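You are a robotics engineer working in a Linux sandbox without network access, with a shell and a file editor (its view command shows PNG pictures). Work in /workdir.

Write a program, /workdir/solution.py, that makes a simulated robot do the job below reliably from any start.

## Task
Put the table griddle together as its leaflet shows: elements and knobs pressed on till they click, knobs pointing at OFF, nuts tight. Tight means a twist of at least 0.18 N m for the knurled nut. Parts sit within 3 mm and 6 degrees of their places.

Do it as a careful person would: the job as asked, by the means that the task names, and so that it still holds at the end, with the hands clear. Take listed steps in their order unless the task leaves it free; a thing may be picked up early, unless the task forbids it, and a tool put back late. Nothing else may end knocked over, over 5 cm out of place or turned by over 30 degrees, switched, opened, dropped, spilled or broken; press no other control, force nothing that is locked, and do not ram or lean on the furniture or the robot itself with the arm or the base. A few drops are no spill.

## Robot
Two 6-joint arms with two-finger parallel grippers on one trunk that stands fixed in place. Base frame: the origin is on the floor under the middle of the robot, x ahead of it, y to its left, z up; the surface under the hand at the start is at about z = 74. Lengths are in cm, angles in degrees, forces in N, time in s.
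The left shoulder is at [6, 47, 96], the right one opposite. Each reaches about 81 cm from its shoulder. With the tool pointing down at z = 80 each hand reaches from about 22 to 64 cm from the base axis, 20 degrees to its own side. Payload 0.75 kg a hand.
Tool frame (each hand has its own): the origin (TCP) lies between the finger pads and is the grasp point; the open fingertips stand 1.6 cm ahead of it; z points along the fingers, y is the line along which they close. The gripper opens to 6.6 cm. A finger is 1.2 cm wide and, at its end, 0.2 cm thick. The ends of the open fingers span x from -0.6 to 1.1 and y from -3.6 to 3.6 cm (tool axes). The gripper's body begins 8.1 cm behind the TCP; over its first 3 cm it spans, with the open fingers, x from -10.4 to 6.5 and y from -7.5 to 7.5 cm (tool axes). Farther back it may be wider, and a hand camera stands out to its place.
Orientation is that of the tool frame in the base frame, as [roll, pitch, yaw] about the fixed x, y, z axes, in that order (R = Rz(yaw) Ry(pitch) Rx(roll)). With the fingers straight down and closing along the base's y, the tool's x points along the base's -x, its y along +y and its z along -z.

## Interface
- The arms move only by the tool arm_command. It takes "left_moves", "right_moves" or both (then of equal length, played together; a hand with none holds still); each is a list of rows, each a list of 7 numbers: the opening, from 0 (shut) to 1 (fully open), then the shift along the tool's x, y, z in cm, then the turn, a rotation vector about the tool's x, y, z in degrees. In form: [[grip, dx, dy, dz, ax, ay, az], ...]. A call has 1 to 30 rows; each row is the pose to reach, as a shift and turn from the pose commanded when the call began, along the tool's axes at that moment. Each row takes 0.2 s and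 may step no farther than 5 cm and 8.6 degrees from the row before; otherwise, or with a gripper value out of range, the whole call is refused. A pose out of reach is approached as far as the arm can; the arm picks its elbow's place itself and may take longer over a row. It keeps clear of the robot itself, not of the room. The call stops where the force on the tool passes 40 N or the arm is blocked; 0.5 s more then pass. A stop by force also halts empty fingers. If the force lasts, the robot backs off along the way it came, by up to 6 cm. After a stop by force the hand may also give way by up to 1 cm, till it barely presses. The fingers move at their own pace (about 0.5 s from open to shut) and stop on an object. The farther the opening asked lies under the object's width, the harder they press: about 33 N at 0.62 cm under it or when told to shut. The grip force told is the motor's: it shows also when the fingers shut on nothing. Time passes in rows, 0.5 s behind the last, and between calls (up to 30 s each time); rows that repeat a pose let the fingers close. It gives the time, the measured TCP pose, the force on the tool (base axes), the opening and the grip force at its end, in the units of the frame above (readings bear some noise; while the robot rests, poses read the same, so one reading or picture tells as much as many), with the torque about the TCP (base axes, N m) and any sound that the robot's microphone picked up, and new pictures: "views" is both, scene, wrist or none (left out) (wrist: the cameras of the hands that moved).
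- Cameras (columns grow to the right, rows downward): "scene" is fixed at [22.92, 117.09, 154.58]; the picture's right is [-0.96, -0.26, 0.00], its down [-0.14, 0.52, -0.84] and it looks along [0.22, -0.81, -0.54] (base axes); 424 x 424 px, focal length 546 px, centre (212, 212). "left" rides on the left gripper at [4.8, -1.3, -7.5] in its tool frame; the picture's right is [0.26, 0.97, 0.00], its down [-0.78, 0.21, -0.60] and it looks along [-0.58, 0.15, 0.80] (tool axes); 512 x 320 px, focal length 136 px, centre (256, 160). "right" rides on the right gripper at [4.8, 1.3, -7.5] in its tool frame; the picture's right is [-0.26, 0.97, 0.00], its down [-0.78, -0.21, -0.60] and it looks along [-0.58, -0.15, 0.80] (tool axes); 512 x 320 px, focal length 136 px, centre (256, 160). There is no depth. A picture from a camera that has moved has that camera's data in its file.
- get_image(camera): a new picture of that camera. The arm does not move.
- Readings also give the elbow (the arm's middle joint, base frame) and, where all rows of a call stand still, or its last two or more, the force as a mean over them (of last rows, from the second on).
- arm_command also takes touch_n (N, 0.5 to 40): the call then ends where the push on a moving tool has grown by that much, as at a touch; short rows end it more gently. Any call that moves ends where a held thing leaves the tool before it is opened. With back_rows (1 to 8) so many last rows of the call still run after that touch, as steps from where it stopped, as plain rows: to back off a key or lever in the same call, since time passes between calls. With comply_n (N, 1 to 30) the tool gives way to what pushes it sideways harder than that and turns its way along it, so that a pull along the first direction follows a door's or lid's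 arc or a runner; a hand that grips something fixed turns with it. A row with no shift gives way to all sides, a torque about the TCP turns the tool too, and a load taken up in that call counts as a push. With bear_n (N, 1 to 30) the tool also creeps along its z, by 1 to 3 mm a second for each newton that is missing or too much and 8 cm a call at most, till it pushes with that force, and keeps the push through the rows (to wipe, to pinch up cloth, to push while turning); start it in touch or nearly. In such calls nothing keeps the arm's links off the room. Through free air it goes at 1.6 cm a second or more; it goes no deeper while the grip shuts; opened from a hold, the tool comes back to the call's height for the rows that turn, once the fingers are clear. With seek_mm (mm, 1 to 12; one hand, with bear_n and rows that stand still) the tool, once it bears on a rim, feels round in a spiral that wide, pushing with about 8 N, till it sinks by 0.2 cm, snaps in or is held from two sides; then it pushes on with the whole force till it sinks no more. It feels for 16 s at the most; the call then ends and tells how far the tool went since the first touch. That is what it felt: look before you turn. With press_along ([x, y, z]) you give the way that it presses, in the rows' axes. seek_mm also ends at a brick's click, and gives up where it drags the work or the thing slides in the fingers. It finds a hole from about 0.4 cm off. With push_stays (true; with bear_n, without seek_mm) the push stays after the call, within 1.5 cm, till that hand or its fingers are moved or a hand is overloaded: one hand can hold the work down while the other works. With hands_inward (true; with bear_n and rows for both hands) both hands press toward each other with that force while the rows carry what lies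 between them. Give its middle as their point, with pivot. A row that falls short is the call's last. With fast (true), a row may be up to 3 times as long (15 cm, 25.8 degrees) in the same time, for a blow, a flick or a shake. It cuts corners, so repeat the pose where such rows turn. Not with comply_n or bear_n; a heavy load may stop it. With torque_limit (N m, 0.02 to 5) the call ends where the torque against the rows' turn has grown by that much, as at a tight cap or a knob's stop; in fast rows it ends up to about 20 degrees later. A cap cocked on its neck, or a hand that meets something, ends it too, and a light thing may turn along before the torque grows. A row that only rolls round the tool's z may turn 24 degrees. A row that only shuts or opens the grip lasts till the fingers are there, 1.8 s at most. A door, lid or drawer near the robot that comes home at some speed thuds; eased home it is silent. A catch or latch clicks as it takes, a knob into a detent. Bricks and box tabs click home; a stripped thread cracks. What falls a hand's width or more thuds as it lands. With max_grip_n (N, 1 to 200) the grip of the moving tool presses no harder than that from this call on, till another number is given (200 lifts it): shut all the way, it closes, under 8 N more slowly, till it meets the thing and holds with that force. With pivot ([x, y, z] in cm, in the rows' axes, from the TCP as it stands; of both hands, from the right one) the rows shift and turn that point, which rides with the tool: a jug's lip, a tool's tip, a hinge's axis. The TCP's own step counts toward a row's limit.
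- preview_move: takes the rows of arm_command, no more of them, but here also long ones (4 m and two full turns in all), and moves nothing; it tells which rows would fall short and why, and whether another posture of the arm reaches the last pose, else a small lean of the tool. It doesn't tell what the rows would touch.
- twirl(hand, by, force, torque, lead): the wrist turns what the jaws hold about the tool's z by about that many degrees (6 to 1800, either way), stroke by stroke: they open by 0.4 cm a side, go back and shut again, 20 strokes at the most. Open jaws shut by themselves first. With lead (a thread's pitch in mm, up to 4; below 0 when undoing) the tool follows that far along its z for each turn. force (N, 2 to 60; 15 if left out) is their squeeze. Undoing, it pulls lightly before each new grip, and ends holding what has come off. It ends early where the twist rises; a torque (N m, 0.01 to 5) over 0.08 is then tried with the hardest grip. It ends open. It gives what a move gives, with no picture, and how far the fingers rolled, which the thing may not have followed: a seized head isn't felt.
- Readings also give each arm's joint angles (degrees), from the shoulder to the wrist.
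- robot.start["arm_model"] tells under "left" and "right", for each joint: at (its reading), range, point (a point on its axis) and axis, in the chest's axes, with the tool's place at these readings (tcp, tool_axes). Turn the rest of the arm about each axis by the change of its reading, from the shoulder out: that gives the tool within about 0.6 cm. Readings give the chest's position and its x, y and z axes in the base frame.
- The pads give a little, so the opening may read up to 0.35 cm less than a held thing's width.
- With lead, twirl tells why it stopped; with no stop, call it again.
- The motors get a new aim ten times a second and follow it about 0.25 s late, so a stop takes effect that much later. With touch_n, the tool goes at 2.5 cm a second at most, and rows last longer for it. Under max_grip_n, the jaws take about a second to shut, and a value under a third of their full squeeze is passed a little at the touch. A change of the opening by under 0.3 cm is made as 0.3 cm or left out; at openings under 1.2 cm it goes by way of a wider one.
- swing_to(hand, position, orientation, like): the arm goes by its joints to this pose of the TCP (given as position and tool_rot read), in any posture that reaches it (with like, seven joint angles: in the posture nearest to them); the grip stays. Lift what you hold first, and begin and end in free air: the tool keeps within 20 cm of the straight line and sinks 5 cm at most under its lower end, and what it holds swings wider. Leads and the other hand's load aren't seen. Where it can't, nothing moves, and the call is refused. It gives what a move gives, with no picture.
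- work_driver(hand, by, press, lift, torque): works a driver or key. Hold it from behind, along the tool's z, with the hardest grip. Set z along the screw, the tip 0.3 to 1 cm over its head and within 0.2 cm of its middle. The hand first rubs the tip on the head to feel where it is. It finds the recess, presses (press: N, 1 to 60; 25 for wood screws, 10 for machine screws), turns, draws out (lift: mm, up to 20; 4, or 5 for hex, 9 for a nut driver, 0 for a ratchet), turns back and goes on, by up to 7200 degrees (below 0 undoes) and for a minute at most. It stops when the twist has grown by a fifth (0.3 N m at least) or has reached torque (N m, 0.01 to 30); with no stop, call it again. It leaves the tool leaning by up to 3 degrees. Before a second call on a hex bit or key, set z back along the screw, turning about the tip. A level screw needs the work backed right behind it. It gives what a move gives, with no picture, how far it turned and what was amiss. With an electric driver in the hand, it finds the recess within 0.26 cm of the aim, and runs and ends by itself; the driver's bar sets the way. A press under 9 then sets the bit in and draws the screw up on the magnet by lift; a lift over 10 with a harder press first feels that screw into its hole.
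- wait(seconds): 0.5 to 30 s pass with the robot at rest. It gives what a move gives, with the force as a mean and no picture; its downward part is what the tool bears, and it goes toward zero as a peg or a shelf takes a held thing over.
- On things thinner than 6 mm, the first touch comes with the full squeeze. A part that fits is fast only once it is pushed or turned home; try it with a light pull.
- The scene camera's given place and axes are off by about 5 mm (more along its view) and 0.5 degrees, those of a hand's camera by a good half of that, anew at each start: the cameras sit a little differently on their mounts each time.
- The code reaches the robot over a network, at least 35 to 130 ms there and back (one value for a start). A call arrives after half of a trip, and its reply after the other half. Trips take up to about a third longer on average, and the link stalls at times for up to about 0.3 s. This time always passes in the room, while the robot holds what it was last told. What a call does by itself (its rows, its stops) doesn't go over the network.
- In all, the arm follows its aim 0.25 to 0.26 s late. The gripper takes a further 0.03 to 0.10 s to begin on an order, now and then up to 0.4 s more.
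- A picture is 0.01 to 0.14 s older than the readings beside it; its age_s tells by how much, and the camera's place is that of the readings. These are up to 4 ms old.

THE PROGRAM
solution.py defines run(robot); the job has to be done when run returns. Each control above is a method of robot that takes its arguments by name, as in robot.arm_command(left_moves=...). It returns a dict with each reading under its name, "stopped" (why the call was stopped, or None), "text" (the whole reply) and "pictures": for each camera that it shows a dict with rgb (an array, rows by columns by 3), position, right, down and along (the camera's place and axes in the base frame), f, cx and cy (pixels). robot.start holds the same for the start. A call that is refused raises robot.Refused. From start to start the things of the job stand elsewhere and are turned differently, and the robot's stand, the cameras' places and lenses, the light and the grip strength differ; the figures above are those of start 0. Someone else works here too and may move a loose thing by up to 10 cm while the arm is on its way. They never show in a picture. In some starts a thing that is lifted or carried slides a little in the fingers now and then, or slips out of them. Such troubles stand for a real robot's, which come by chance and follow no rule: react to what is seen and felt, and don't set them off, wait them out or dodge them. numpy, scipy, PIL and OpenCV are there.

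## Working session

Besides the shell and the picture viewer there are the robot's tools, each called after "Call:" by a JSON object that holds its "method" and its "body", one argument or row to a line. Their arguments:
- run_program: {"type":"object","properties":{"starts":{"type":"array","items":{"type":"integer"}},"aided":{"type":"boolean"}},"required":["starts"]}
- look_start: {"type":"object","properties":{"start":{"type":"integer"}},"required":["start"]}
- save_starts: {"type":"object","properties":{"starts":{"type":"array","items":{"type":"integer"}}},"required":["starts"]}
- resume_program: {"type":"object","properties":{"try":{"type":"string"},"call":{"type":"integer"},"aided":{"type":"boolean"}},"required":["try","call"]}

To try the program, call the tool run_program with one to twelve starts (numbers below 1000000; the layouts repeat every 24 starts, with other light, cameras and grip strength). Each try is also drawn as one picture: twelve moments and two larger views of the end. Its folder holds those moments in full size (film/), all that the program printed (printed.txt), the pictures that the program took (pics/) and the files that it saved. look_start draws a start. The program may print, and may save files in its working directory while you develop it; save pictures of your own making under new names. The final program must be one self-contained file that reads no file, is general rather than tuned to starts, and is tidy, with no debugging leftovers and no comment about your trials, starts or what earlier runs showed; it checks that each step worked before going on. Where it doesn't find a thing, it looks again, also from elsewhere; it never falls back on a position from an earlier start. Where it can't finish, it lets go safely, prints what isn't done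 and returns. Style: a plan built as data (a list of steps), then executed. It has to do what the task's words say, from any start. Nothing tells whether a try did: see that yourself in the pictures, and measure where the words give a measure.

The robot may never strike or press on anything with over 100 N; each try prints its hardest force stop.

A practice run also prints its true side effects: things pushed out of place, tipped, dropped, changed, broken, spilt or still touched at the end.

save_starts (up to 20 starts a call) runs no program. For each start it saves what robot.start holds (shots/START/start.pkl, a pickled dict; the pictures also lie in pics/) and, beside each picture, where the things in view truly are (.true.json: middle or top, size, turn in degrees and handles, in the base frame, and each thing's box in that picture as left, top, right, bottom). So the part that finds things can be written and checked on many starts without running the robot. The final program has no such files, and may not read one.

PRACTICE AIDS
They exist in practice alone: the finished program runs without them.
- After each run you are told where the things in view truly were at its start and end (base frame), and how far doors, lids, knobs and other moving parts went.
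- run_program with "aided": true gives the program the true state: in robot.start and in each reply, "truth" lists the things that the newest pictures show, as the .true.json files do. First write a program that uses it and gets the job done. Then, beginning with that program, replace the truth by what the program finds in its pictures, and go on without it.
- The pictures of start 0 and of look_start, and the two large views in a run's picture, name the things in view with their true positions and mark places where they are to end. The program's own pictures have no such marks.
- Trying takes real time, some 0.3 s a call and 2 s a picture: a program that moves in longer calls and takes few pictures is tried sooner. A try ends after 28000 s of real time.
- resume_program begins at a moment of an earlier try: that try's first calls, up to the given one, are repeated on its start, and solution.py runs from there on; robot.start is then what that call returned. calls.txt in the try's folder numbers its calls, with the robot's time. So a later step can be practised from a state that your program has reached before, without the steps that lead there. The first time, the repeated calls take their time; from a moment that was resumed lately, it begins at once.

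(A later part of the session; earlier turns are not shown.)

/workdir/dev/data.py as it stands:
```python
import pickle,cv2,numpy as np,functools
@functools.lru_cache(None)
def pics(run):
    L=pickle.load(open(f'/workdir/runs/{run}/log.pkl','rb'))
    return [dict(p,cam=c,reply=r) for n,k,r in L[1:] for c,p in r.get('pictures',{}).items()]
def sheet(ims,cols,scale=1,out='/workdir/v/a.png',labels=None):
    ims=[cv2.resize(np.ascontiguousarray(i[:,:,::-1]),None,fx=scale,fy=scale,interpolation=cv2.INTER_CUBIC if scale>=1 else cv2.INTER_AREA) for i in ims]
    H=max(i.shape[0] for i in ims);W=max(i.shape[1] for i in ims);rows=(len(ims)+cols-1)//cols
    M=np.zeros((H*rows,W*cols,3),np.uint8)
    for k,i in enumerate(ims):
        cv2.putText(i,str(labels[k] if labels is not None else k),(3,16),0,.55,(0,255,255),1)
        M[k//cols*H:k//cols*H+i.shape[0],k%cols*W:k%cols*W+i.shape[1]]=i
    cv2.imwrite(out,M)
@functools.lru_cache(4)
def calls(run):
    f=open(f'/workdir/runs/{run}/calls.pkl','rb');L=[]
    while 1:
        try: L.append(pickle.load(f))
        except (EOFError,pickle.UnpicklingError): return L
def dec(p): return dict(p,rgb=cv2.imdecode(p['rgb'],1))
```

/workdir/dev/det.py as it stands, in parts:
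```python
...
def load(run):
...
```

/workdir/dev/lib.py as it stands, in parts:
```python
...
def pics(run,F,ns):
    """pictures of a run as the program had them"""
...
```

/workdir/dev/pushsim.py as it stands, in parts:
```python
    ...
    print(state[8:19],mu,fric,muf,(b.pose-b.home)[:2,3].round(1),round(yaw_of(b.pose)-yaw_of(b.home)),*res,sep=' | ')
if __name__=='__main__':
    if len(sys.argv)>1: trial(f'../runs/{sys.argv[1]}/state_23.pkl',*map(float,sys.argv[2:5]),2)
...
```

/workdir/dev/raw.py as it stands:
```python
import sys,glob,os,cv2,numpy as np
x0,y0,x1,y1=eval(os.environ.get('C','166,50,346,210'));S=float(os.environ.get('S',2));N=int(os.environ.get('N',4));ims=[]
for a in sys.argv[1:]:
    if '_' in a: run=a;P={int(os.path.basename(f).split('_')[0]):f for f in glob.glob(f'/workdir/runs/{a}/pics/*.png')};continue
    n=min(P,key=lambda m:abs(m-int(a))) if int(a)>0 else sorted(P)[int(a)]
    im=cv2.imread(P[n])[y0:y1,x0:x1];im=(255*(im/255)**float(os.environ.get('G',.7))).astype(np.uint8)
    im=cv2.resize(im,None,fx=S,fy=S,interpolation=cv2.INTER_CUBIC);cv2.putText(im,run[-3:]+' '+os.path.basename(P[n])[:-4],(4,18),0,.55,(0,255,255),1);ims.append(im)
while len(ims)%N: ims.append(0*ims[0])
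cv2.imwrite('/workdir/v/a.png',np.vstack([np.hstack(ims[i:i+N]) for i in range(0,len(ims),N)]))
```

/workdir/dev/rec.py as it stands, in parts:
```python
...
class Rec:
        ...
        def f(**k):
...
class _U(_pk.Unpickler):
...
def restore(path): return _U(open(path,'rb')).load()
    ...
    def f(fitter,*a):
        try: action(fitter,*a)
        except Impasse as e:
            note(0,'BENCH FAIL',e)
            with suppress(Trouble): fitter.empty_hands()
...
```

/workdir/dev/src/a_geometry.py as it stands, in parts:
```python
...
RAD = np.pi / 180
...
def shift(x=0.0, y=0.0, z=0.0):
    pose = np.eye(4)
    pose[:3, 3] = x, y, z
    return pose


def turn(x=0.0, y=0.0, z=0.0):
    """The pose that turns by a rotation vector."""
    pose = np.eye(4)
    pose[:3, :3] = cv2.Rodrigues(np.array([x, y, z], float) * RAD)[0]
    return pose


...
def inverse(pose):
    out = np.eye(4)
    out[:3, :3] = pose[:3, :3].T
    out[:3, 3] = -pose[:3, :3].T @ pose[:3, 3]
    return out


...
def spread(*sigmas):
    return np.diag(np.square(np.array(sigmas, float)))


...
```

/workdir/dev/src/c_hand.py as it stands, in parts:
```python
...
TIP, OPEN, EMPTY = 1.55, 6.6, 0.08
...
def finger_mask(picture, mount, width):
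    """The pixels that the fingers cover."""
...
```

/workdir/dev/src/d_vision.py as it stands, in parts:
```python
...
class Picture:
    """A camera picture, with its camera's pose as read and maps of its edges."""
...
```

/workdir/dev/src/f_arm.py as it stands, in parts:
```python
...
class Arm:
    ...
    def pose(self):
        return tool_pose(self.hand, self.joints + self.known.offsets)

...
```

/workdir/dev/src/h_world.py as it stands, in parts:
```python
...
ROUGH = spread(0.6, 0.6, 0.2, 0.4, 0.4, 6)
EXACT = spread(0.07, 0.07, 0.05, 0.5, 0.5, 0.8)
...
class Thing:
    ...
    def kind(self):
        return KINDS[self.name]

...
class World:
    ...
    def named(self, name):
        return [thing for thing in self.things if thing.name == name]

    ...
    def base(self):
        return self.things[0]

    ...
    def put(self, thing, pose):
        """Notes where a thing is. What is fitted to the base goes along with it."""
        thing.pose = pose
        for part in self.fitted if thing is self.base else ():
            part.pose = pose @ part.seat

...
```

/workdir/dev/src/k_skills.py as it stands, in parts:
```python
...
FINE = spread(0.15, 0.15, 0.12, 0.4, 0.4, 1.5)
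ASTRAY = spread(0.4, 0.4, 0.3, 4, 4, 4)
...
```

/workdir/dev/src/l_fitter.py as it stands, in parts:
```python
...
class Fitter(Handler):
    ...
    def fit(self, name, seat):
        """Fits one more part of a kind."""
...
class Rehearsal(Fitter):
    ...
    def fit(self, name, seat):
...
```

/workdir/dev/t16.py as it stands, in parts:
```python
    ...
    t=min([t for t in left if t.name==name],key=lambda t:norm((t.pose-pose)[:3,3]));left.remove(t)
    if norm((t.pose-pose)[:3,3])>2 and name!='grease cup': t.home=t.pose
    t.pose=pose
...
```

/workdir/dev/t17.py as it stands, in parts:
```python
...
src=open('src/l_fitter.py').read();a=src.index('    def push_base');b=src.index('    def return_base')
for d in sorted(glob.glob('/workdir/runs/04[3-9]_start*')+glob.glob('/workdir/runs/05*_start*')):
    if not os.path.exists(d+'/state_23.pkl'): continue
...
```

View /workdir/v/a.png

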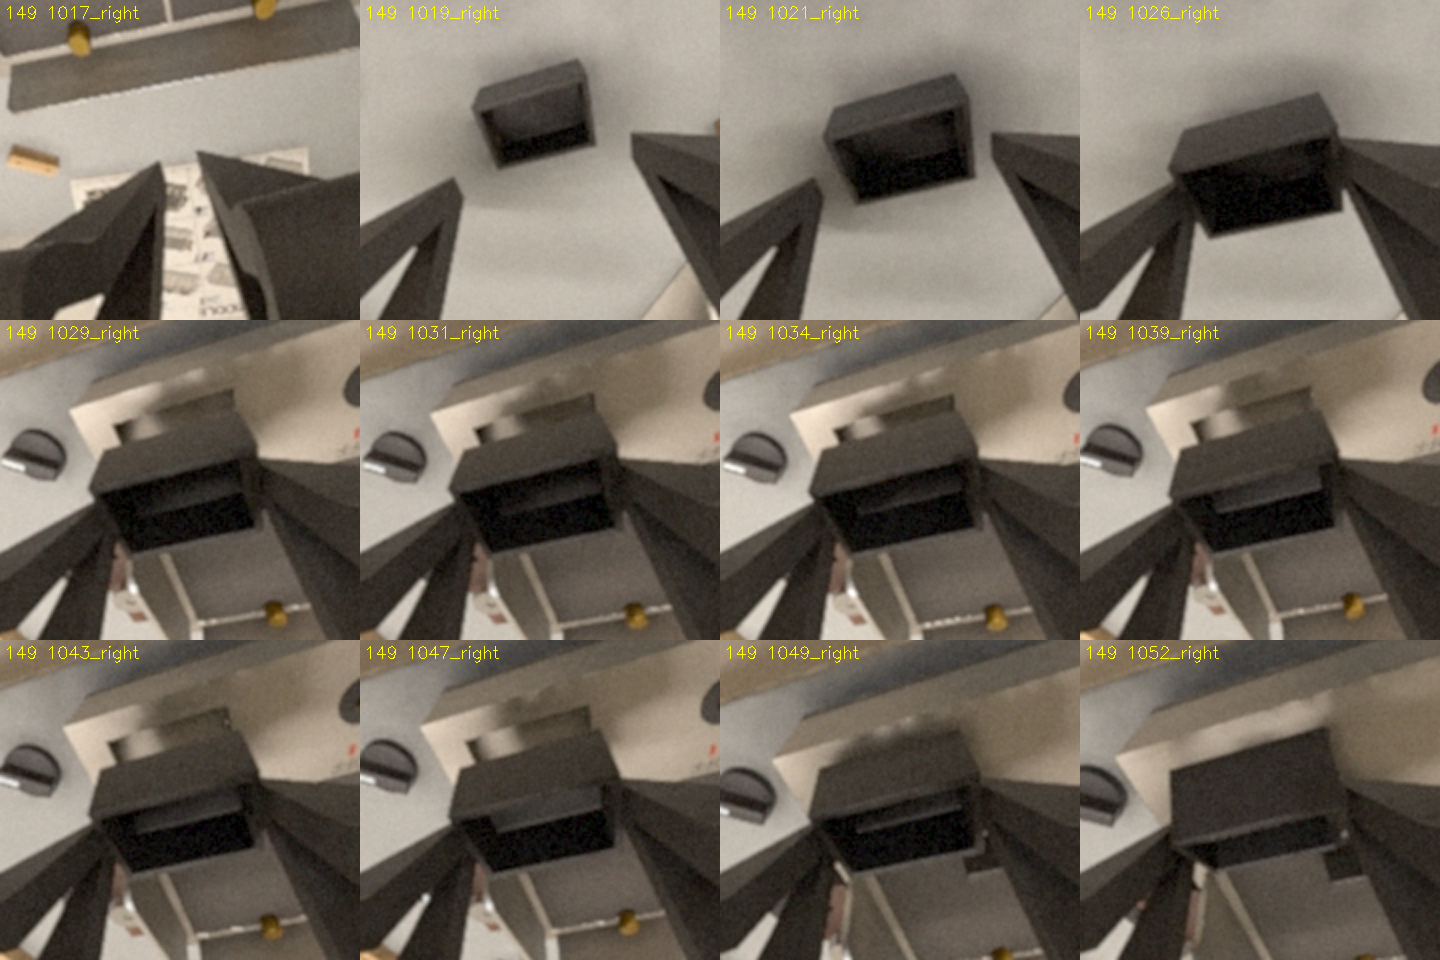

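```bash
cd /workdir/dev; S=2 python raw.py 051_start149 1057 1059 1061 1065 1067 1069 1077 1087 1124 1158 1191 1206; sed -n 975,1000p /workdir/runs/051_start149/calls.txt | cut -c1-100 | tr '\n' ';'; grep -n "def view" -A22 src/j_survey.py; grep -n "def side_view" -A22 src/j_survey.py; sed -n 48,92p src/k_skills.py; grep -n "def approach" -A32 src/f_arm.py
```

```text
975 1900.5 s get_image;976 1904.3 s arm_command;977 1907.5 s arm_command;978 1910.0 s arm_command;979 1910.1 s get_image;980 1913.6 s arm_command;981 1916.7 s arm_command;982 1919.3 s arm_command;983 1919.3 s get_image;984 1923.0 s arm_command;985 1923.0 s get_image;986 1925.1 s arm_command;987 1928.3 s arm_command;988 1928.3 s get_image;989 1929.5 s arm_command;990 1930.7 s arm_command;991 1932.9 s arm_command;992 1934.0 s arm_command;993 1934.1 s get_image;994 1937.2 s arm_command;995 1937.2 s get_image;996 1939.6 s arm_command;997 1939.6 s get_image;998 1942.7 s arm_command;999 1943.9 s arm_command;1000 1945.8 s arm_command;86:    def view(self, arm, target, distance, roll=None, lean=0, aside=0):
87-        """A picture of a point, past the fingers; None if the arm can't get there."""
88-        bearing = np.arctan2(*(np.array(target) - SHOULDERS[arm.hand])[1::-1]) / RAD
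89-        roll = -bearing - 15 * arm.side if roll is None else roll
90-        for angle in range(lean, 70, 3):
91-            pose = (flat_pose(*target, bearing) @ turn(x=aside) @ turn(y=-angle) @ turn(z=roll)
92-                    @ DOWN @ shift(-3.0, 0, 7.5 - distance))
93-            if arm.margin(pose) > 3:
94-                self.travel(arm, raised(pose, self.lift_needed(arm, pose, PEEP, 2.0)), PEEP)
95-                return arm.picture()
96-        return None
97-
98-    def side_view(self, arm, thing, lean):
99-        """A picture of a long thing's broad side, with both its ends in sight."""
100-        bearing = np.arctan2(*(thing.middle - SHOULDERS[arm.hand])[1::-1]) / RAD
101-        roll = (yaw_of(thing.pose) - bearing) % 180 - 90
102-        return self.view(arm, thing.middle, 23, roll, round(lean * np.cos(roll * RAD)), lean * np.sin(roll * RAD))
103-
104-    def close_looks(self, thing):
105-        """Pictures of a thing from nearby, from several sides."""
106-        arm = self.nearest_first(thing.middle)[0]
107-        distance = 14 + 0.25 * norm(np.ptp(thing.kind.shape.samples[:, :3], axis=0))
108-        lean = 22 * self.world.way_out(thing.points).any()
98:    def side_view(self, arm, thing, lean):
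99-        """A picture of a long thing's broad side, with both its ends in sight."""
100-        bearing = np.arctan2(*(thing.middle - SHOULDERS[arm.hand])[1::-1]) / RAD
101-        roll = (yaw_of(thing.pose) - bearing) % 180 - 90
102-        return self.view(arm, thing.middle, 23, roll, round(lean * np.cos(roll * RAD)), lean * np.sin(roll * RAD))
103-
104-    def close_looks(self, thing):
105-        """Pictures of a thing from nearby, from several sides."""
106-        arm = self.nearest_first(thing.middle)[0]
107-        distance = 14 + 0.25 * norm(np.ptp(thing.kind.shape.samples[:, :3], axis=0))
108-        lean = 22 * self.world.way_out(thing.points).any()
109-        pictures = [self.view(arm, thing.middle, distance, *angles)
110-                    for angles in ((0, lean), (60, lean + 20), (-50, lean, 15))]
111-        return self.world.mark_backdrop([picture for picture in pictures if picture], thing)
112-
113-    def overview(self, point):
114-        """A picture of the table around a point from each hand."""
115-        pictures = [self.view(arm, point + (0, 9 * arm.side, 0), 27) for arm in self.arms]
116-        return [picture for picture in pictures if picture]
117-
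118-    def find_cameras(self):
119-        """Finds from the open fingers where each camera truly sits on its hand."""
120-        for arm in self.arms:
        if fit.quality > thing.kind.sure - 0.12 and fit.surprise < limit:
            arm.held = inverse(arm.pose) @ picture.pose @ fit.pose
        if slid:
            arm.gripped = arm.held

    def absent(self, pictures, point, radius):
        """The loose things near a point that the pictures should show, but don't."""
        found = []
        for thing in self.world.things:
            if (thing.posture is not None and thing.kind.bites and "guard" not in thing.name
                    and norm((thing.pose[:3, 3] - point)[:2]) < radius):
                fits = [self.world.fit(picture, thing, ROUGH) for picture in pictures]
                note(2, "roll call", thing.name, [(round(f.quality, 2), round(float(f.share), 2), round(norm(f.pose[:3, 3]))) for f in fits])  #D
                if max(fit.share for fit in fits) > 0.7 and max(fit.quality for fit in fits) < 0.33:
                    found.append(thing)
        return found

    def draw_out(self, arm):
        """Takes the fingers, and what they hold, sideways out from under the base's bracket."""
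        load = [carry(arm.held, arm.load.kind.shape.samples[:, :3])] if arm.load else []
        way = self.world.way_out(carry(arm.pose, np.vstack([finger_points(arm.width)] + load)))
        if way.any():
            note(0, "WAY OUT", way)  #D
            arm.move(shift(*way + 0.5 * unit(way)) @ raised(arm.pose, 0.4), speed=3)

    def pick(self, thing, arm, grip):
        """Grips a thing from above, or along the fingers where it lies under a bracket, and lifts it."""
        note(0, "pick", thing.name, arm.hand, thing.pose[:3, 3], "lean", 180 - tilt_of(grip.pose), "skew", grip.unskewed and to_twist(inverse(grip.unskewed.pose) @ grip.pose)[3:], "opening", grip.opening, arm.joints_at(thing.pose @ grip.pose))  #D
        wide, axis = max(grip.opening, 4.5), (thing.pose @ grip.pose)[:3, 2]
        up = axis / axis[2] if self.world.way_out(thing.points).any() else UP
        clear = min(self.lift_needed(arm, thing.pose @ grip.pose, wide, 0.6), np.inf if up is UP else 5.5)
        self.travel(arm, shift(*(clear + 3) * up) @ thing.pose @ grip.pose, wide)
        self.measure(arm.picture(), thing, ASTRAY if thing.posture is None and thing.kind.fixing != "slot" else ROUGH)
        arm.mishaps.append(thing.pose @ grip.pose)
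        if arm.margin(thing.pose @ grip.pose) < 0:
            raise Trouble(f"the {thing.name} is out of this grip's reach")
        arm.approach(shift(*clear * up) @ thing.pose @ grip.pose)
        self.measure(arm.picture(), thing, FINE)
        arm.opening = grip.opening
        arm.arrive(thing.pose @ grip.pose, max(clear - 0.4, 0), up)
        arm.grip(0)
        note(1, "gripped", arm.width, "of", grip.width, to_twist(inverse(arm.pose) @ thing.pose @ grip.pose))  #D
        if arm.width < EMPTY:
            self.world.phantoms.append(Thing(thing.name, thing.pose))
        if not -0.27 < arm.width - grip.width < (0.9 if grip.unskewed else 0.45) or arm.width < EMPTY:
191:    def approach(self, pose, point=BITE, clear=0.0, beyond=0.0, up=UP):
192-        """Comes down on a pose precisely: every joint takes a run-up and slows down.
193-
194-        Over the last clear cm the way is straight, against up. Beyond is for feeling what lies there.
195-        """
196-        goal, down = self.joints_at(pose), self.steps(point, -up)
197-        ways = np.where(down < -0.02, -1, 1)
198-        path = [self.joints - down * max(clear + 0.6 + self.error(pose, point)[2], 0)]
199-        for left in (1, 1, 0.65, 0.4, 0.2, 0.07, 0):
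200-            path.append(goal - down * (clear + 0.7 * left) - ways * RUN_UP * left)
201-        for left in np.linspace(1, 0, int(np.ceil((clear + beyond) / 0.22)) + 1)[1:]:
202-            path.append(goal + down * (beyond - (clear + beyond) * left ** 1.4))
203-        self.play(self.aims_for(path, 1e-6))
204-        if not beyond:
205-            slot = (ways < 0) * 1, range(6)
206-            self.friction[slot] += 0.3 * np.clip(self.joints - self.aim - self.lags[slot], -0.3, 0.3)
207-        note(3, "approach", self.error(pose, point), "lag", self.joints - self.aim, "F", self.force)  #D
208-
209-    def arrive(self, pose, clear, up=UP):
210-        """Approaches a pose, and again if the first time leaves the fingers off their place."""
211-        drift = np.zeros(3)
212-        for _ in range(3):
213-            self.approach(shift(*drift) @ pose, clear=clear, up=up)
214-            error = self.error(pose, BITE)[:3]
215-            if norm(error) > 1.0:
216-                raise Trouble("the hand does not get to its place")
217-            if norm(error * (0.5, 0.5, 1)) < 0.17:
218-                return
219-            drift += 0.4 * error
220-
221-    def land(self, pose, point):
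222-        """Comes down short of a pose, and goes on in small steps until something bears the tool."""
223-        self.approach(raised(pose, 0.35), point, 0.3, 0.05)
```

View /workdir/v/a.png

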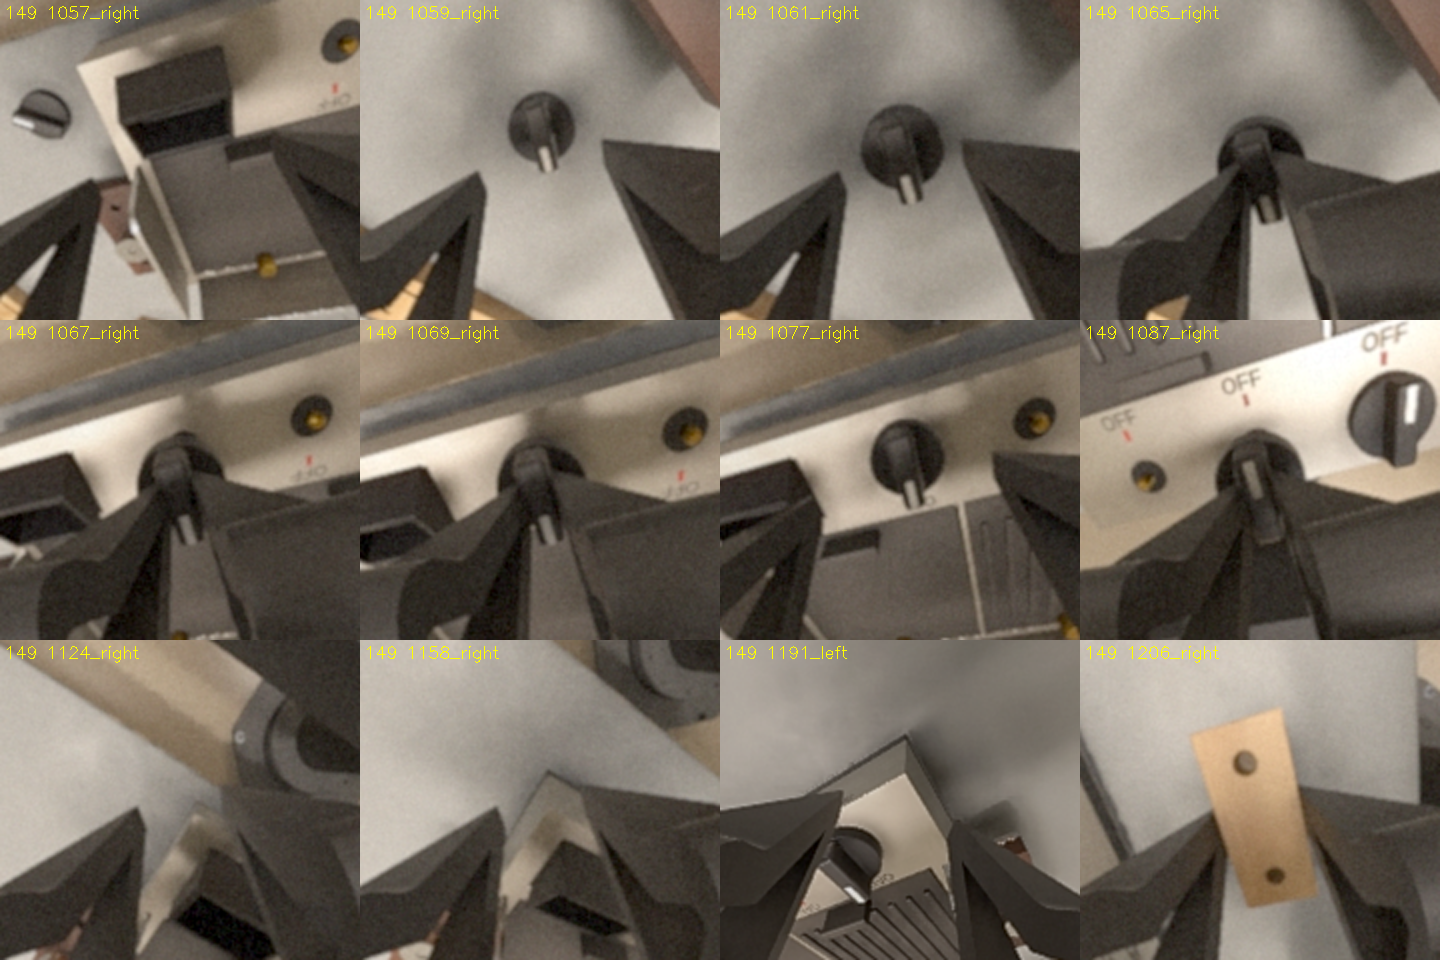

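```bash
cd /workdir/dev; grep -n "def fit" -A16 src/h_world.py; grep -n "^def locate" -A62 src/d_vision.py; grep -n "^class Picture" -A30 src/d_vision.py; grep -n "def slab_shape" -A12 src/c_parts.py; for d in /workdir/runs/04[3-8]_start* /workdir/runs/050_start*; do echo ${d: -12} $(sed -n '/== step 19/,/== step 20/p' $d/log.txt | grep -c " peck ") $(sed -n '/== step 19/,/== step 20/p' $d/log.txt | grep "pick grease" | tail -1 | sed -E 's/.*(lean [0-9.]+).*(opening [0-9.]+).*/\1 \2/') $(grep "CHECK grease" $d/log.txt | cut -d' ' -f7-); done
```

```text
110:    def fitted(self):
111-        return [thing for thing in self.things if thing.seat is not None]
112-
113-    @property
114-    def plates(self):
115-        return [thing for thing in self.things if "plate" in thing.name]
116-
117-    def put(self, thing, pose):
118-        """Notes where a thing is. What is fitted to the base goes along with it."""
119-        thing.pose = pose
120-        for part in self.fitted if thing is self.base else ():
121-            part.pose = pose @ part.seat
122-
123-    def settle(self):
124-        """Levels the poses: a hand's camera sees heights and tilts as they suit that hand alone."""
125-        for thing in self.things:
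126-            self.put(thing, thing.resting_pose)
--
159:    def fit(self, picture, thing, doubt, pose=None):
160-        """Fits a thing to a picture, near the given pose or where it was last seen."""
161-        back = inverse(picture.pose)
162-        others = [(other.kind.shape, back @ other.pose) for other in self.things
163-                  if other is not thing and other.name != "leaflet"]
164-        pose = thing.pose if pose is None else pose
165-        shaded = thing.posture is None or self.base.covers(pose[:3, 3], 2.0) or self.on_plate(thing)
166-        if thing.posture is not None:
167-            doubt = moved_spread(inverse(thing.posture), doubt)
168-        return locate(picture, thing.kind.shape, back @ pose, doubt, others, shaded)
169-
170-    def mark_backdrop(self, pictures, sought):
171-        """Notes the edges of the base and the plates in pictures, lest they be taken for a thing sought."""
172-        known = [thing for thing in [self.base] + self.plates if thing is not sought]
173-        for picture in pictures:
174-            fits = [(thing, self.fit(picture, thing, ROUGH)) for thing in known]
175-            outlines = [Outline(picture, thing.kind.shape, fit.pose) for thing, fit in fits if fit.quality > 0.4]
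248:def locate(picture, shape, expected, covariance, others=(), shaded=False):
249-    """Fits a shape near its expected pose. Others are (shape, pose) pairs that may hide it."""
250-    outline = Outline(picture, shape, expected, others, shaded)
251-    if len(outline.points) < 8:
252-        return Fit(expected, covariance)
253-    fits = []
254-    for twist in search([outline], covariance):
255-        pose = expected @ from_twist(twist)
256-        fits.append(refine(Outline(picture, shape, pose, others, shaded), pose, expected, covariance))
257-    return max(fits, key=lambda fit: fit.quality - 0.003 * fit.surprise ** 2)
258-
259-
260-def tint(picture, shape, pose):
261-    """How much brighter, redder and less blue a thing is than what lies around it."""
262-    if shape.cylinders:
263-        x, y, radius, z0, z1 = shape.cylinders[0]
264-        low, high = np.array([x - radius, y - radius, z0]), np.array([x + radius, y + radius, z1])
265-    else:
266-        low, high = shape.boxes[0]
267-    parts = np.array(list(itertools.product((0.3, 0.43, 0.57, 0.7), (0.3, 0.5, 0.7), (0.9,))))
268-    inner = picture.project(carry(pose, low + parts * (high - low)))
269-    outer = cv2.convexHull(picture.project(carry(pose, shape.samples[:, :3])).astype(np.float32))[:, 0]
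270-    outer = outer + 5 * unit(outer - inner.mean(axis=0))
271-    colours = [np.median(sample(picture.rgb, pixels[None, picture.shows(pixels)])[0], axis=0)
272-               if picture.shows(pixels).any() else np.zeros(3) for pixels in (inner, outer)]
273-    red, green, blue = np.log((colours[0] + 8) / (colours[1] + 8))
274-    return np.array([green, red - green, green - blue])
275-
276-
277-class TopView:
278-    """The edges in some pictures, laid onto level planes over the table, to search for things."""
279-
280-    def __init__(self, pictures, cell=0.4, low=(14, -66), high=(100, 66)):
281-        self.pictures, self.cell, self.low = pictures, cell, np.array(low, float)
282-        axes = [np.arange(a, b, cell) for a, b in zip(low, high)]
283-        self.grid = np.stack(np.meshgrid(*axes, [TABLE], indexing="ij"), axis=-1)[:, :, 0]
284-        self.layers = {}
285-
286-    @staticmethod
287-    def sharpness(picture, points):
288-        """A weight that grows with the pixels that a level patch takes up."""
289-        ahead = carry(inverse(picture.pose), points)
290-        density = picture.focal ** 2 * (picture.pose[2, 3] - points[..., 2]) / ahead[..., 2] ** 3
291-        pixels = picture.project(ahead)
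292-        return np.clip(density, 0, 60) ** 2 * (picture.shows(pixels) & (ahead[..., 2] > 1))
293-
294-    def layer(self, height):
295-        """Edge strength by the way along the edge, first bright side left, then either side."""
296-        if height not in self.layers:
297-            size = self.grid.shape[:2]
298-            stack = np.zeros((DIRECTIONS * 3 // 2, *size), np.float32)
299-            total = sum(self.sharpness(p, self.grid[::2, ::2] + height * UP) for p in self.pictures)
300-            total = cv2.resize(total.astype(np.float32), size[::-1]) + 1
301-            for picture in self.pictures:
302-                rows, cols, strength, angle = picture.thin_edges()
303-                pixels = np.c_[cols, rows] + 0.5
304-                rays = picture.rays([pixels, pixels + np.c_[-np.sin(angle), np.cos(angle)]])
305-                rays = rays @ picture.pose[:3, :3].T
306-                drop = TABLE + height - picture.pose[2, 3]
307-                points, ends = picture.pose[:3, 3] + rays * drop / np.minimum(rays[..., 2:], -0.01)
308-                cells = np.round((points[:, :2] - self.low) / self.cell).astype(int)
309-                keep = ((cells >= 0) & (cells < size)).all(axis=1)
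310-                along = (ends - points)[keep]
38:class Picture:
39-    """A camera picture, with its camera's pose as read and maps of its edges."""
40-
41-    def __init__(self, data):
42-        self.rgb = restored(np.asarray(data["rgb"], np.float32))
43-        self.focal, self.centre = float(data["f"]), np.array([data["cx"], data["cy"]], float)
44-        self.size = np.array(self.rgb.shape[1::-1])
45-        self.pose = shift(*data["position"])
46-        axes = np.array([data["right"], data["down"], data["along"]]).T
47-        self.pose[:3, :3] = Rotation.from_matrix(axes).as_matrix()
48-        self.covered = np.zeros(self.rgb.shape[:2], bool)
49-        self.maps, self.backdrop = {}, None
50-
51-    def project(self, points):
52-        """Pixel positions of points in the camera's frame."""
53-        return points[..., :2] / np.maximum(points[..., 2:], 0.1) * self.focal + self.centre
54-
55-    def rays(self, pixels):
56-        plane = (np.asarray(pixels, float) - self.centre) / self.focal
57-        return np.concatenate([plane, np.ones_like(plane[..., :1])], axis=-1)
58-
59-    def shows(self, pixels, border=3):
60-        inside = ((pixels > border) & (pixels < self.size - border)).all(axis=-1)
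61-        index = np.clip(pixels, 0, self.size - 1).astype(int)
62-        return inside & ~self.covered[index[..., 1], index[..., 0]]
63-
64-    def hues(self, points):
65-        """How much more red than blue it is at those of some points that it shows from nearby."""
66-        ahead = carry(inverse(self.pose), points)
67-        pixels = self.project(ahead)
68-        red, _, blue = np.log(sample(self.rgb, pixels[None])[0].clip(0) + 8).T
54:def slab_shape(x, y, height, tone=EITHER, holes=(), hole_tone=EITHER, step=0.25):
55-    shape = Shape(tone, step)
56-    shape.box(-x, x, -y, y, 0, height, foot=1 if tone else 0.5)
57-    for hole in holes:
58-        shape.ring(0, hole, height, 0.345, hole_tone, 1.5)
59-    return shape
60-
61-
62-def plate_shape(ribbed):
63-    shape = slab_shape(6.145, 6.225, 0.58, DARK, (5.52,), step=0.3)
64-    shape.box(-1.68, 1.68, -5.98, -5.4, 0.58, 2.6)
65-    shape.clearance = -0.1  # on its seat it lies flush with the deck
66-    for x in np.arange(-4, 5) * 1.263 if ribbed else ():
043_start101 1 lean 0.0 opening 6.5 seated 0.69 astray 0.66 share 0.74 [-0.03 0.14 0.15] [6.92 4.94 1.31] False
043_start102 1 lean 6.0 opening 6.5 seated 0.75 astray 0.73 share 0.75 [0.01 0.14 0.17] [-3.43 -3.26 0.9 ] False
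043_start103 0
043_start104 0
043_start105 4 lean 6.0 opening 6.5 seated 0.69 astray 0.71 share 0.75 [-0.02 0.05 -0.17] [-1.2 0.14 0.31] True
043_start106 6 lean 30.0 opening 4.7 seated 0.83 astray 0.84 share 0.79 [-0.04 0.05 -0.07] [ 0.02 -0.29 0.39] True
043_start107 0
043_start108 9 lean 6.0 opening 6.5 seated 0.73 astray 0.75 share 0.74 [-0.01 -0.06 -0.11] [-2.13 -0.41 -0.19] True
043_start109 0
043_start110 2 lean 0.0 opening 6.5 seated 0.77 astray 0.78 share 0.74 [-0. 0.03 -0.12] [ 1.16 -0.36 0.72] True
043_start111 1 lean 6.0 opening 6.5 seated 0.72 astray 0.74 share 0.74 [ 0.02 -0.09 -0.02] [0.89 2.28 0.31] True
043_start112 0
044_start112 0
045_start112 0
046_start113 2 lean 6.0 opening 6.5 seated 0.72 astray 0.74 share 0.75 [ 0.04 -0.06 -0.15] [-1.26 0.31 0.06] True
046_start114 14 lean 0.0 opening 6.5 seated 0.33 astray 0.48 share 0.74 [-0.11 -0.11 -0.33] [-1.76 3.58 4.98] False seated 0.33 astray 0.53 share 0.76 [-0. 0.45 0.47] [-13.06 -2.07 -0.22] False seated 0.46 astray 0.53 share 0.96 [0.06 0.26 0.4 ] [-13.05 -0.86 0.45] False seated 0.39 astray 0.52 share 1.0 [0.02 0.29 0.32] [-14.11 -0.14 -0.18] False
046_start115 3 lean 30.0 opening 4.7 seated 0.86 astray 0.87 share 0.79 [ 0.1 -0.06 -0.08] [-0.09 0.18 0.41] True
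046_start116 1 lean 6.0 opening 6.5 seated 0.77 astray 0.76 share 0.75 [-0.04 0.13 0.01] [ 0.26 -1.42 0.57] True
046_start117 1 lean 12.0 opening 6.5 seated 0.71 astray 0.73 share 0.74 [ 0.07 -0.03 -0.1 ] [0.38 0.96 0.03] True
046_start118 2 lean 6.0 opening 6.5 seated 0.78 astray 0.81 share 0.74 [ 0.08 -0.03 -0.14] [-0.87 -0.2 0.15] True
046_start119 1 lean 6.0 opening 6.5 seated 0.8 astray 0.81 share 0.74 [ 0.03 0.01 -0.11] [-0.93 -0.06 0.25] True
046_start120 1 lean 6.0 opening 6.5 seated 0.59 astray 0.75 share 0.74 [-0.09 -0.04 -0.23] [ 1.29 0.73 -0.37] True
046_start121 1 lean 18.0 opening 6.5 seated 0.67 astray 0.73 share 0.75 [ 0.07 -0.23 -0.29] [1.46 0.07 0.33] True
046_start122 1 lean 0.0 opening 6.5 seated 0.72 astray 0.76 share 0.75 [ 0.07 -0.06 -0.18] [-2.07 -0.79 -0.08] True
046_start123 2 lean 12.0 opening 6.5 seated 0.78 astray 0.79 share 0.75 [-0.06 0.12 -0.13] [ 0.19 0.22 -0.01] True
046_start124 2 lean 0.0 opening 6.5 seated 0.74 astray 0.7 share 0.74 [-0.03 0.12 0.02] [7.1 2.81 0.53] False
047_start114 14 lean 18.0 opening 6.5 seated 0.74 astray 0.78 share 0.75 [-0.01 0.13 -0.26] [-0.44 -0.07 0.76] True
048_start125 1 lean 0.0 opening 6.5 seated 0.72 astray 0.76 share 0.75 [ 0.06 -0.07 -0.08] [-2.22 -0.08 -0.12] True
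048_start126 1 lean 6.0 opening 6.5 seated 0.75 astray 0.76 share 0.74 [-0.06 0.06 -0.04] [-1.48 -0.84 0.71] True
048_start127 1 lean 6.0 opening 6.5 seated 0.69 astray 0.69 share 0.75 [-0.03 0.1 -0.09] [ 0.36 -1.59 0.36] True
048_start128 2 lean 6.0 opening 6.5 seated 0.72 astray 0.73 share 0.75 [ 0.03 0.09 -0.06] [-0.06 -0.96 0.77] True
048_start129 1 lean 6.0 opening 6.5 seated 0.82 astray 0.83 share 0.74 [ 0.08 -0.04 -0.12] [-0.52 -0.12 0.14] True
048_start130 3 lean 30.0 opening 4.7 seated 0.66 astray 0.71 share 0.79 [ 0.03 -0.02 -0.22] [-1.22 -3.95 0.63] True
048_start131 2 lean 6.0 opening 6.5 seated 0.78 astray 0.79 share 0.75 [-0.07 0.08 -0.03] [1.29 0.7 0.56] True
048_start132 1 lean 12.0 opening 6.5 seated 0.67 astray 0.7 share 0.75 [-0. -0.05 -0.1 ] [4.31 2.78 0.52] True
048_start133 1 lean 6.0 opening 6.5 seated 0.7 astray 0.7 share 0.75 [ 0.06 -0.08 -0.04] [2.03 0.83 0.74] True
048_start134 4 lean 6.0 opening 6.5 seated 0.75 astray 0.75 share 0.75 [ 0.04 0.01 -0.11] [1.16 0.01 0.64] True
048_start135 0
048_start136 1 lean 6.0 opening 6.5 seated 0.72 astray 0.65 share 0.74 [ 0.05 0.19 -0.06] [3.95 1.84 0.51] False
050_start137 2 lean 12.0 opening 6.5 seated 0.76 astray 0.79 share 0.74 [ 0.08 -0.05 -0.16] [-1.14 0.06 -0.05] True
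050_start138 4 lean 18.0 opening 6.5 seated 0.61 astray 0.76 share 0.74 [ 0.09 0.03 -0.32] [-1.1 -0.26 -0.21] True
050_start139 3 lean 30.0 opening 4.7 seated 0.82 astray 0.85 share 0.79 [ 0.15 -0.07 -0.18] [-0.08 -0.24 -0.43] True
050_start140 1 lean 6.0 opening 6.5 seated 0.73 astray 0.72 share 0.75 [-0.01 0.08 -0.05] [-0.5 -2.07 0.69] True
050_start141 0
050_start142 3 lean 6.0 opening 6.5 seated 0.79 astray 0.82 share 0.75 [ 0.06 -0.06 -0.13] [-1.26 -0.05 -0.12] True
050_start143 1 lean 6.0 opening 6.5 seated 0.77 astray 0.79 share 0.74 [ 0.07 -0.04 -0.12] [-0.9 -0.25 -0.16] True
050_start144 1 lean 12.0 opening 6.5 seated 0.64 astray 0.71 share 0.75 [ 0.06 0.06 -0.34] [-0.81 0.15 -0.06] True
050_start145 1 lean 6.0 opening 6.5 seated 0.72 astray 0.76 share 0.75 [ 0.05 0.21 -0.13] [ 1.61 -0.34 -0.11] True
050_start146 1 lean 0.0 opening 6.5 seated 0.71 astray 0.74 share 0.75 [ 0.07 -0.05 -0.08] [-1.77 -0.9 -0.18] True
050_start147 7 lean 12.0 opening 6.5 seated 0.76 astray 0.79 share 0.74 [ 0.05 -0.04 -0.17] [-1.4 -0.21 -0.18] True
050_start148 1 lean 12.0 opening 6.5 seated 0.67 astray 0.66 share 0.74 [ 0.02 -0.06 -0.21] [-6.23 -1.21 -0.57] True
```

```bash
cd /workdir/dev; cat > t20.py <<'E'
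from lib import *
import json,sys
from PIL import Image
def cocked(kind):
    x,y=kind.shape.samples[:,:2].max(axis=0)
    out=[]
    for half,yaw in ((x,0),(y,90),(x,180),(y,270)):
        edge=turn(z=yaw)@shift(-half)
        out.append(edge@shift(-0.2,0,kind.entry)@turn(y=np.arcsin(kind.entry/2/half)/RAD)@inverse(edge))
    return out
def test(lab,F,p,cup,seat):
    W=F.world;b=W.base.pose
    s=W.fit(p,cup,EXACT,b@seat);a=W.fit(p,cup,ASTRAY,b@seat);f=W.fit(p,cup,FINE,b@seat)
    print(lab,'seated %.2f fine %.2f astray %.2f'%(s.quality,f.quality,a.quality),*[np.array([W.fit(p,cup,D,b@seat@c).quality for c in cocked(cup.kind)]) for D in (FINE,ASTRAY)],flush=True)
def rawpic(F,path,width=OPEN):
    d=json.load(open(path+'.json'));d['rgb']=np.array(Image.open(path+'.png').convert('RGB'));p=Picture(d);p.n=0;p.hand=path.split('_')[-1]
    p.covered=finger_mask(p,F.arms[p.hand=='right'].known.mount,width);return p
if __name__=='__main__':
  F=restore('/workdir/runs/048_start125/state_20.pkl')[0];W=F.world;cup=W.named('grease cup')[0]
  p=rawpic(F,'/workdir/runs/051_start149/pics/1057_right');b0=W.base.pose
  best=max((W.fit(p,W.base,ROUGH*4,shift(x,y)@b0) for x in (-2,0,2) for y in (-2,0,2)),key=lambda f:f.quality);W.put(W.base,p.pose@best.pose)
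  best=W.fit(p,W.base,spread(.5,.5,.5,3,3,3));W.put(W.base,p.pose@best.pose);print(best.quality,W.base.pose[:3,3],b0[:3,3])
  test('149',F,p,cup,cup.seat)
  for d in sorted(glob.glob('/workdir/runs/04[3-9]_start*')+glob.glob('/workdir/runs/050_start*')):
    if not os.path.exists(d+'/state_20.pkl'): continue
    F,_,n=restore(d+'/state_20.pkl');cup=F.world.named('grease cup')[0]
    try: p=pics(d.split('/')[-1],F,[n])[n]
    except KeyError: continue
    test(d[-12:],F,p,cup,cup.seat)
E
time python t20.py
```

```text
0.7097324389545822 [33.76 -8.37 73.77] [34.49 -8.98 74.05]
149 seated 0.45 fine 0.45 astray 0.46 [0.38 0.56 0.41 0.38] [0.49 0.64 0.44 0.43]
043_start101 seated 0.69 fine 0.70 astray 0.66 [0.53 0.44 0.43 0.55] [0.63 0.7  0.6  0.7 ]
043_start102 seated 0.75 fine 0.75 astray 0.73 [0.5  0.56 0.57 0.45] [0.64 0.7  0.72 0.64]
043_start105 seated 0.69 fine 0.71 astray 0.71 [0.41 0.52 0.42 0.5 ] [0.65 0.5  0.61 0.56]
043_start106 seated 0.83 fine 0.84 astray 0.84 [0.54 0.55 0.62 0.44] [0.83 0.57 0.66 0.76]
043_start108 seated 0.73 fine 0.73 astray 0.75 [0.5  0.44 0.46 0.61] [0.72 0.66 0.74 0.65]
043_start110 seated 0.77 fine 0.78 astray 0.78 [0.48 0.57 0.44 0.48] [0.76 0.62 0.63 0.68]
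043_start111 seated 0.72 fine 0.72 astray 0.74 [0.49 0.48 0.57 0.58] [0.67 0.65 0.61 0.68]
046_start113 seated 0.72 fine 0.74 astray 0.74 [0.45 0.48 0.47 0.59] [0.57 0.59 0.72 0.62]
046_start115 seated 0.86 fine 0.86 astray 0.87 [0.63 0.39 0.5  0.51] [0.66 0.85 0.68 0.59]
046_start116 seated 0.77 fine 0.77 astray 0.76 [0.49 0.67 0.52 0.46] [0.76 0.71 0.76 0.68]
046_start117 seated 0.71 fine 0.72 astray 0.73 [0.42 0.55 0.41 0.58] [0.67 0.56 0.74 0.59]
046_start118 seated 0.78 fine 0.80 astray 0.81 [0.5  0.5  0.43 0.49] [0.7  0.57 0.69 0.61]
046_start119 seated 0.80 fine 0.80 astray 0.81 [0.53 0.52 0.48 0.6 ] [0.73 0.56 0.81 0.61]
046_start120 seated 0.59 fine 0.74 astray 0.75 [0.42 0.46 0.42 0.48] [0.64 0.56 0.65 0.53]
046_start121 seated 0.67 fine 0.73 astray 0.73 [0.35 0.55 0.4  0.54] [0.72 0.56 0.71 0.58]
046_start122 seated 0.72 fine 0.74 astray 0.76 [0.46 0.43 0.45 0.59] [0.58 0.65 0.56 0.62]
046_start123 seated 0.78 fine 0.79 astray 0.79 [0.43 0.52 0.47 0.59] [0.77 0.6  0.78 0.59]
046_start124 seated 0.74 fine 0.75 astray 0.70 [0.48 0.49 0.45 0.59] [0.66 0.52 0.64 0.7 ]
047_start114 seated 0.74 fine 0.78 astray 0.78 [0.42 0.52 0.38 0.57] [0.77 0.58 0.76 0.61]
048_start125 seated 0.72 fine 0.73 astray 0.76 [0.54 0.46 0.46 0.59] [0.62 0.64 0.57 0.67]
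048_start126 seated 0.75 fine 0.75 astray 0.76 [0.55 0.62 0.57 0.46] [0.61 0.68 0.69 0.68]
048_start127 seated 0.69 fine 0.69 astray 0.69 [0.45 0.49 0.49 0.45] [0.66 0.57 0.63 0.57]
048_start128 seated 0.72 fine 0.72 astray 0.73 [0.45 0.61 0.48 0.48] [0.71 0.6  0.72 0.65]
048_start129 seated 0.82 fine 0.83 astray 0.83 [0.5  0.52 0.46 0.5 ] [0.72 0.58 0.83 0.64]
048_start130 seated 0.66 fine 0.66 astray 0.71 [0.44 0.45 0.55 0.31] [0.54 0.6  0.69 0.59]
048_start131 seated 0.78 fine 0.78 astray 0.79 [0.54 0.5  0.55 0.57] [0.55 0.69 0.67 0.63]
048_start132 seated 0.67 fine 0.69 astray 0.70 [0.53 0.44 0.53 0.56] [0.7  0.63 0.66 0.69]
048_start133 seated 0.70 fine 0.70 astray 0.70 [0.51 0.47 0.54 0.55] [0.66 0.64 0.58 0.64]
048_start134 seated 0.75 fine 0.75 astray 0.75 [0.45 0.55 0.41 0.55] [0.69 0.64 0.64 0.58]
048_start136 seated 0.72 fine 0.74 astray 0.65 [0.46 0.53 0.42 0.55] [0.66 0.54 0.61 0.55]
050_start137 seated 0.76 fine 0.78 astray 0.79 [0.52 0.48 0.53 0.63] [0.76 0.54 0.78 0.64]
050_start138 seated 0.61 fine 0.77 astray 0.76 [0.48 0.51 0.46 0.55] [0.68 0.56 0.76 0.63]
050_start139 seated 0.82 fine 0.85 astray 0.85 [0.57 0.38 0.6  0.39] [0.63 0.75 0.64 0.58]
050_start140 seated 0.73 fine 0.72 astray 0.72 [0.53 0.51 0.5  0.48] [0.6  0.61 0.65 0.66]
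050_start142 seated 0.79 fine 0.80 astray 0.82 [0.51 0.47 0.48 0.64] [0.63 0.57 0.8  0.66]
050_start143 seated 0.77 fine 0.79 astray 0.79 [0.52 0.49 0.47 0.53] [0.69 0.49 0.64 0.61]
050_start144 seated 0.64 fine 0.70 astray 0.71 [0.45 0.46 0.42 0.49] [0.6  0.55 0.57 0.58]
050_start145 seated 0.72 fine 0.74 astray 0.76 [0.48 0.53 0.4  0.59] [0.73 0.6  0.72 0.58]
050_start146 seated 0.71 fine 0.72 astray 0.74 [0.52 0.46 0.45 0.59] [0.58 0.47 0.58 0.61]
050_start147 seated 0.76 fine 0.77 astray 0.79 [0.49 0.47 0.48 0.61] [0.69 0.52 0.78 0.63]
050_start148 seated 0.67 fine 0.68 astray 0.66 [0.39 0.51 0.38 0.46] [0.62 0.58 0.63 0.55]
real	0m30.459s
user	0m27.132s
sys	0m2.583s
```

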